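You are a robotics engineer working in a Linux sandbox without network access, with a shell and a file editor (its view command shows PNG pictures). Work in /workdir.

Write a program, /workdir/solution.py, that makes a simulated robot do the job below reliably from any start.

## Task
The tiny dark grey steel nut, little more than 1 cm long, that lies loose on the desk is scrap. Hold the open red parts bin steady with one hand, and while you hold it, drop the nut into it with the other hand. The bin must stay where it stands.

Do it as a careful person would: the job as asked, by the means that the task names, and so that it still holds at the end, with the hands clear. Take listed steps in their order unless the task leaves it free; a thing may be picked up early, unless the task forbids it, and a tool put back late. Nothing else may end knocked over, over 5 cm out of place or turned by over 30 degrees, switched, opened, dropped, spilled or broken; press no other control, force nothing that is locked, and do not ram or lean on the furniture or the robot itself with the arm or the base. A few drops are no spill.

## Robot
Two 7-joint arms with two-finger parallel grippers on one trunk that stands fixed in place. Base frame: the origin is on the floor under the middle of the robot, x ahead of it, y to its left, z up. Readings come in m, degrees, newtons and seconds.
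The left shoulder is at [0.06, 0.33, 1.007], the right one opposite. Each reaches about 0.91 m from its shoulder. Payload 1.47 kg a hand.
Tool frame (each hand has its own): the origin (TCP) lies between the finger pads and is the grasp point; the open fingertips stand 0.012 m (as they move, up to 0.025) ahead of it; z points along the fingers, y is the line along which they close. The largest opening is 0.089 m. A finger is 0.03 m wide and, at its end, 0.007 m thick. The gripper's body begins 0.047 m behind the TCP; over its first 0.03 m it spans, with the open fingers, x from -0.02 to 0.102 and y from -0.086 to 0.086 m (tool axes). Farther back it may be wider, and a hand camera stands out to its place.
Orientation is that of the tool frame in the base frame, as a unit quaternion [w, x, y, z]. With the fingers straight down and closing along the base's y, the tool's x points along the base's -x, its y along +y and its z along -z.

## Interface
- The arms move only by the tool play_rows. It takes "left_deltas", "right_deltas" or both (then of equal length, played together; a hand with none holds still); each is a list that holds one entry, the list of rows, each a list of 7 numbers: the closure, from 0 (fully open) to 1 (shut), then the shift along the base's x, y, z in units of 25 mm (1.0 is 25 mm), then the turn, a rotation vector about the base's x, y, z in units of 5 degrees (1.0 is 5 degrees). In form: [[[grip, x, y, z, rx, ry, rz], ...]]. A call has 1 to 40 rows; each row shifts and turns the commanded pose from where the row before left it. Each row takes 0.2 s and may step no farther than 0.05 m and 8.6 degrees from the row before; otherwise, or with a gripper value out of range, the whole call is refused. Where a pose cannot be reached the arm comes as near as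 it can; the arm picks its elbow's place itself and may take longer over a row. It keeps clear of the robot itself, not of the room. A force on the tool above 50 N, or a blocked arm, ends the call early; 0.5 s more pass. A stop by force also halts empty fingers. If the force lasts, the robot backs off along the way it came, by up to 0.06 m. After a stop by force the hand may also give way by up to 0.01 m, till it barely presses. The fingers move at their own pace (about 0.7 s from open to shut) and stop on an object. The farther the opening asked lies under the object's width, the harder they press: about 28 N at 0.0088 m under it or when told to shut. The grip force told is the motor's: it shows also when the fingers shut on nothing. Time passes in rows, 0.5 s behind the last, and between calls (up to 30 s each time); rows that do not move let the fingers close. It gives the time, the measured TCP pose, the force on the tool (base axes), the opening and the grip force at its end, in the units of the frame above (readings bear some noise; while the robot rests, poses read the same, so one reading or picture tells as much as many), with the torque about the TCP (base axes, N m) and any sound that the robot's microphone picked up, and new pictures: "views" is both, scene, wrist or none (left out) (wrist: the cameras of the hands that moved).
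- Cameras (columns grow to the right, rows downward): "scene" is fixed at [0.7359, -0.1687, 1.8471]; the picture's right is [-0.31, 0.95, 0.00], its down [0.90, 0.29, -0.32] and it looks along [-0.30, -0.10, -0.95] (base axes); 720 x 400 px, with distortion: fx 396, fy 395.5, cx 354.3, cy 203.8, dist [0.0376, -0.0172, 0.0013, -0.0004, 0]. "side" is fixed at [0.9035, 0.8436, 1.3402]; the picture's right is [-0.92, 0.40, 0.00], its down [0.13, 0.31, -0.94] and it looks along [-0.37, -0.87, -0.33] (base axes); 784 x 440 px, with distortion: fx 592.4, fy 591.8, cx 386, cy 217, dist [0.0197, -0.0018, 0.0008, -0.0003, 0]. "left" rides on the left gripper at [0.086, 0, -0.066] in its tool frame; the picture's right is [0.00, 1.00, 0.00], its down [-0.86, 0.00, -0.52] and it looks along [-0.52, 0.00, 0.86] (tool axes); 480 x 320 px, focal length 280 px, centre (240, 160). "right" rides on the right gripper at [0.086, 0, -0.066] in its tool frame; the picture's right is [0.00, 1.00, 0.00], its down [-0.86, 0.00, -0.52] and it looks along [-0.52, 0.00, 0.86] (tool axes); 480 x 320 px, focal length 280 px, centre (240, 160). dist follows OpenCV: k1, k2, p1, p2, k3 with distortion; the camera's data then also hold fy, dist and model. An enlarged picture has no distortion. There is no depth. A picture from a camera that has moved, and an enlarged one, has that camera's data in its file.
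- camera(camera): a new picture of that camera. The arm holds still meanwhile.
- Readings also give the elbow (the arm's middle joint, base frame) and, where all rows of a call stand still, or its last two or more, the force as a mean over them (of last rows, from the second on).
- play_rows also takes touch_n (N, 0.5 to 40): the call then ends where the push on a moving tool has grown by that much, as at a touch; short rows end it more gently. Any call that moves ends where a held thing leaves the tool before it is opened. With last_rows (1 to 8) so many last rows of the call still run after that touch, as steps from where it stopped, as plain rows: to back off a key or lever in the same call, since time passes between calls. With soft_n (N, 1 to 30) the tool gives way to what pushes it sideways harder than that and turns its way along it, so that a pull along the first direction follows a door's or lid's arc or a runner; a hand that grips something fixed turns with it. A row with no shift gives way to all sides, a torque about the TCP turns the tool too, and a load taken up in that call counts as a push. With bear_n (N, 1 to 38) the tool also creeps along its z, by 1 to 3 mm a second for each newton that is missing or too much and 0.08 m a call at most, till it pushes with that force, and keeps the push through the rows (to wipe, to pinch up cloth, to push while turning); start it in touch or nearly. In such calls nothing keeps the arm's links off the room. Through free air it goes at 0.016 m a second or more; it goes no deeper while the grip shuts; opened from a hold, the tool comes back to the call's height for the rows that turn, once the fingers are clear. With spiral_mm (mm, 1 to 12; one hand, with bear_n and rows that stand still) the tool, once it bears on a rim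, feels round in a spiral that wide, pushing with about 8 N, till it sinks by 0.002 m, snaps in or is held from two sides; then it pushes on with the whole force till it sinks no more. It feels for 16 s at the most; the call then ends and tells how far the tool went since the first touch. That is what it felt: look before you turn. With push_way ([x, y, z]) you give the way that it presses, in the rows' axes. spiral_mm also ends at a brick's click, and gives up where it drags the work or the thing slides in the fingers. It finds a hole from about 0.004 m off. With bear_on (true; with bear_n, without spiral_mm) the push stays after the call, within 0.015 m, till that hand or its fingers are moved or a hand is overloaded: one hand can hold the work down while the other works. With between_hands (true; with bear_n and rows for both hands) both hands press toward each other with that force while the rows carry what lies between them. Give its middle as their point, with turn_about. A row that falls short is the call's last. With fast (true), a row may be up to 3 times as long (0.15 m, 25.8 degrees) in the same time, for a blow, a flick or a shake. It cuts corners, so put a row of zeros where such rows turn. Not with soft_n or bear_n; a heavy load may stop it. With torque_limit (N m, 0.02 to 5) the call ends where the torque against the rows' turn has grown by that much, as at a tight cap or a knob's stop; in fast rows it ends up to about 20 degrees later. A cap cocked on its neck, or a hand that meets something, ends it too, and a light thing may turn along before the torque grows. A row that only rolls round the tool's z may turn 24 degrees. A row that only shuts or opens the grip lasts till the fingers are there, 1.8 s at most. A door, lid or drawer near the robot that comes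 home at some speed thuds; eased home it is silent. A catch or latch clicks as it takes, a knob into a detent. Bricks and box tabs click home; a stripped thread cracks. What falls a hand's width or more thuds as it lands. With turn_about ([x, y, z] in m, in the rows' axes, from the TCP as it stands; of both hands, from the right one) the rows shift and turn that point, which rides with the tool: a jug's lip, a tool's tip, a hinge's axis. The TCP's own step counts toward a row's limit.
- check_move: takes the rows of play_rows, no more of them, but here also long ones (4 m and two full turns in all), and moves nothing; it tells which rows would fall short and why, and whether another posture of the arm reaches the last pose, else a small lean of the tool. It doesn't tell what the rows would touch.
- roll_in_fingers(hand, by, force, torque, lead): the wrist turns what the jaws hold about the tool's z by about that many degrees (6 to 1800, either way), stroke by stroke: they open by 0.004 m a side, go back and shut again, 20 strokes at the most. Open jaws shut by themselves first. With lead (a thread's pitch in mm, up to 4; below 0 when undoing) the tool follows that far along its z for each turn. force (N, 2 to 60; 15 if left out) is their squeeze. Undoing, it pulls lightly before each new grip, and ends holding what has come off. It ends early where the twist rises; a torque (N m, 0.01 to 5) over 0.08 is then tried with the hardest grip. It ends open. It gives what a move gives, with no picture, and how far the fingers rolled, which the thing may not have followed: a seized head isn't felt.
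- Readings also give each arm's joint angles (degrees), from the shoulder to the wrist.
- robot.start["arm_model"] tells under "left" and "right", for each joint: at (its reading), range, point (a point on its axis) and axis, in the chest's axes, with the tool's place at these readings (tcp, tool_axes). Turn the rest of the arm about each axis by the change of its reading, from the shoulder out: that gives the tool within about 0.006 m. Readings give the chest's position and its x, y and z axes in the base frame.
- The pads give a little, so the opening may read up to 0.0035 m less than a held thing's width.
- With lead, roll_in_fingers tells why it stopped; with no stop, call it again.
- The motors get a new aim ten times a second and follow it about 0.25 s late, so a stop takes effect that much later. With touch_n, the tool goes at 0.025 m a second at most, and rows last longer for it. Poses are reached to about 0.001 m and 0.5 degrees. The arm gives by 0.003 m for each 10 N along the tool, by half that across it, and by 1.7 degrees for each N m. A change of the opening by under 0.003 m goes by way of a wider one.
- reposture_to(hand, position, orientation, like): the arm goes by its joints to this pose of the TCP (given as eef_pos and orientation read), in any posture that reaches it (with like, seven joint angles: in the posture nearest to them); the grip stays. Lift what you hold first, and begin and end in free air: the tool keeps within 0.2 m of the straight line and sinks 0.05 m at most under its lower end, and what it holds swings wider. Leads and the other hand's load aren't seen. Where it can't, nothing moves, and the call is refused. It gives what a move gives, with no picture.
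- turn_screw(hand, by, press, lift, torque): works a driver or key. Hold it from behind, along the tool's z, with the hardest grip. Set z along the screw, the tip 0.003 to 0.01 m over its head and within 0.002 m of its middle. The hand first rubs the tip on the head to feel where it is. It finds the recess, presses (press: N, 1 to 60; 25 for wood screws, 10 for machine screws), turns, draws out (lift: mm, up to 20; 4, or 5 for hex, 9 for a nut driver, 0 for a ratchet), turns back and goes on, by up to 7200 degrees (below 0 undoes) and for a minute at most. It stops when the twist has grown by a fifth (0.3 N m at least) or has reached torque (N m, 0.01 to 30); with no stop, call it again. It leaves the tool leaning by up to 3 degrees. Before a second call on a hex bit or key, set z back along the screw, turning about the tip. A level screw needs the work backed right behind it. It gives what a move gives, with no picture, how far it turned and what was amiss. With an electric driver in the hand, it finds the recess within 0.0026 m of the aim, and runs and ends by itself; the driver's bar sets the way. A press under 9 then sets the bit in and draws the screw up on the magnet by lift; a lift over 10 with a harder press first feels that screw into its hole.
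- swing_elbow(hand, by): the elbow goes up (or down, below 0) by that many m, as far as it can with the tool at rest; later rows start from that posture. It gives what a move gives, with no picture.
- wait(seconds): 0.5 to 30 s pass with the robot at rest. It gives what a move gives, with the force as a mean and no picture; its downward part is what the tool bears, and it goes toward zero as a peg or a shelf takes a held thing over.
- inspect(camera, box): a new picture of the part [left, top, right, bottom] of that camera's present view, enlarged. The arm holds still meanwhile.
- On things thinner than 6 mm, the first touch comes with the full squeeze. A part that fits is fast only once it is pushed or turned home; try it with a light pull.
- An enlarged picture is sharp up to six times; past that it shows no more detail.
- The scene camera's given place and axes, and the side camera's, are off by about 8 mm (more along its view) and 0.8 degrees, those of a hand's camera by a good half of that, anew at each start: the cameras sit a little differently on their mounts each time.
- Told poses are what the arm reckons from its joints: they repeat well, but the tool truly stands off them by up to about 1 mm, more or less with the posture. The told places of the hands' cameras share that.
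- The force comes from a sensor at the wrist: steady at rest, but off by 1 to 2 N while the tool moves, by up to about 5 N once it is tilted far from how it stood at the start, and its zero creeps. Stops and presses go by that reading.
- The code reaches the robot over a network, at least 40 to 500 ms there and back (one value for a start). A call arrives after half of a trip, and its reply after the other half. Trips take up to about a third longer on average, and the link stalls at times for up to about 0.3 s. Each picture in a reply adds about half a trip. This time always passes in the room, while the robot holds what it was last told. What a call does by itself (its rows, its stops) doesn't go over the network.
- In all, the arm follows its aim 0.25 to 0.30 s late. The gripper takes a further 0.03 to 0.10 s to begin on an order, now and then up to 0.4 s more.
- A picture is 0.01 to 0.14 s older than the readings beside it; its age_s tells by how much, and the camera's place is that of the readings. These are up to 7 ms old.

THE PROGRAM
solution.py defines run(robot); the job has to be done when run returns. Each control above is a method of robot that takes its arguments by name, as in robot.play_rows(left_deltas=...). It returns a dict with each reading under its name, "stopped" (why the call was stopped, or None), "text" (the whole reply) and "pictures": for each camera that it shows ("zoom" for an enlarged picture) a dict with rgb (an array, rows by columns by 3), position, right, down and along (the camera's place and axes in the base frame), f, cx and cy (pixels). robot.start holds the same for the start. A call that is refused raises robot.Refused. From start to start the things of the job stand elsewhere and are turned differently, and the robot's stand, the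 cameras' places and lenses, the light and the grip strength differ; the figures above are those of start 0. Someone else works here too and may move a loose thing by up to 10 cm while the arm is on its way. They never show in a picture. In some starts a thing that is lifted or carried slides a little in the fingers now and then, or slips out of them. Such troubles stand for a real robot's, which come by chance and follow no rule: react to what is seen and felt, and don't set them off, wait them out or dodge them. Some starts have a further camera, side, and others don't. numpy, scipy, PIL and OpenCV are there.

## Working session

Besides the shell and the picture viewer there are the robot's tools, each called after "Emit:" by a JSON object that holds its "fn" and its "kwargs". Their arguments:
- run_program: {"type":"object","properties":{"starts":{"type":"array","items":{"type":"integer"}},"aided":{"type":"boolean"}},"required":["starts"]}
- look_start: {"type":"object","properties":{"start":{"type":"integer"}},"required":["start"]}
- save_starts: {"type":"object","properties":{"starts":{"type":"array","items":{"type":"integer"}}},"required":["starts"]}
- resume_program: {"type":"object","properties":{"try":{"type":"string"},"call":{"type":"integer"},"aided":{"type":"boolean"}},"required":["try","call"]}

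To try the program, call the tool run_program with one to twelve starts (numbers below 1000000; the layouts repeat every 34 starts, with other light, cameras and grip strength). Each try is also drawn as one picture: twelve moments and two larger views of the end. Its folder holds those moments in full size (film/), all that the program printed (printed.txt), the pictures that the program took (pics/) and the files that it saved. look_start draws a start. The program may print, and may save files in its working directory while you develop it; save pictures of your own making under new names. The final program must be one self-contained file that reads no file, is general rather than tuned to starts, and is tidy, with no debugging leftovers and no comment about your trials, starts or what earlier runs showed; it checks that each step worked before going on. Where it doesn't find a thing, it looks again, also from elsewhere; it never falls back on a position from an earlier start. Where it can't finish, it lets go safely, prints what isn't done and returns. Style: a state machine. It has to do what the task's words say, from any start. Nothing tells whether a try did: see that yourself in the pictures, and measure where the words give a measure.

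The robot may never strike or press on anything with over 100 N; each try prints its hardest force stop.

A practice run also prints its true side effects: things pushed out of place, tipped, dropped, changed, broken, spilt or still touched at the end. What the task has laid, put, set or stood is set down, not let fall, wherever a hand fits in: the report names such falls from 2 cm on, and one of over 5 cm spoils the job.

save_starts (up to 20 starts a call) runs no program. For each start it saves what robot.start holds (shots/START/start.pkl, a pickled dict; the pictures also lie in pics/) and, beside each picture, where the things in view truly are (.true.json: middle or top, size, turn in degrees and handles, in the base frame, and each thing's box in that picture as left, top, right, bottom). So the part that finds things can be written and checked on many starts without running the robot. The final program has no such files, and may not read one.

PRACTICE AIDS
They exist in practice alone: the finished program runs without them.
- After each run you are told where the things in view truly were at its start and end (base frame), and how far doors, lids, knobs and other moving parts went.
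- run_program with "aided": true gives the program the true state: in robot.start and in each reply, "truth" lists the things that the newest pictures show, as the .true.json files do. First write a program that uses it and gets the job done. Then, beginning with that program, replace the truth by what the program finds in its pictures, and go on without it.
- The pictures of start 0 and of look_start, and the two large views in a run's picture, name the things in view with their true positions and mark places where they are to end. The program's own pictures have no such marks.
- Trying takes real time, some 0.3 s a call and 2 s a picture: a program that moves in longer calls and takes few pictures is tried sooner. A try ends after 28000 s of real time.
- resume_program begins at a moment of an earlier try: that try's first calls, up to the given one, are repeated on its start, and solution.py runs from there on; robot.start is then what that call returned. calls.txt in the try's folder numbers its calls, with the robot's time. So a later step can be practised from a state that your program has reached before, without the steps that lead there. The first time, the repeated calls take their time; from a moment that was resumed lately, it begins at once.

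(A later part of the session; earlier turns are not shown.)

View /tmp/m1.png

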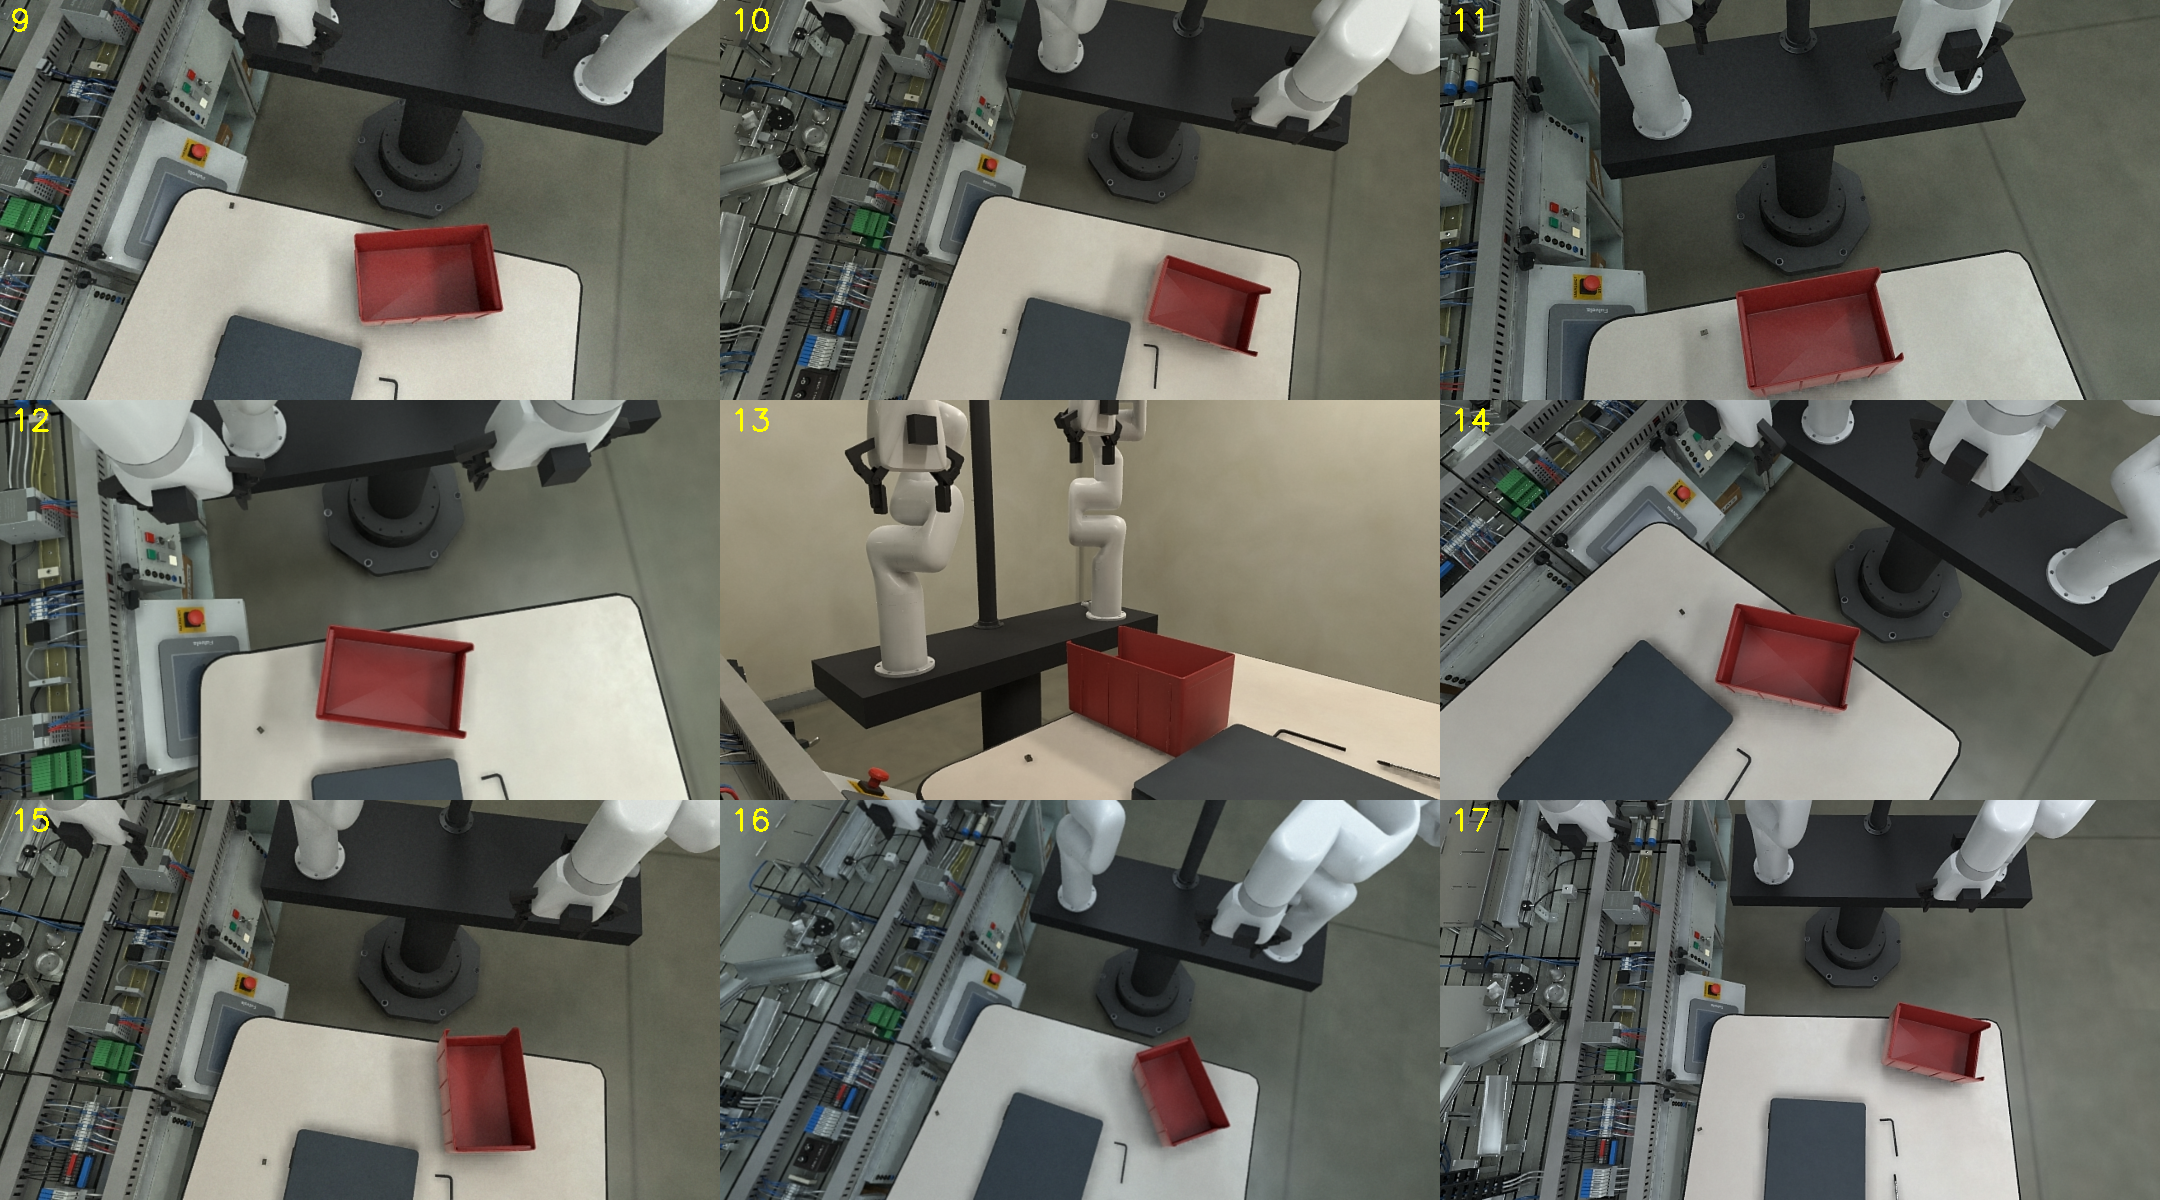

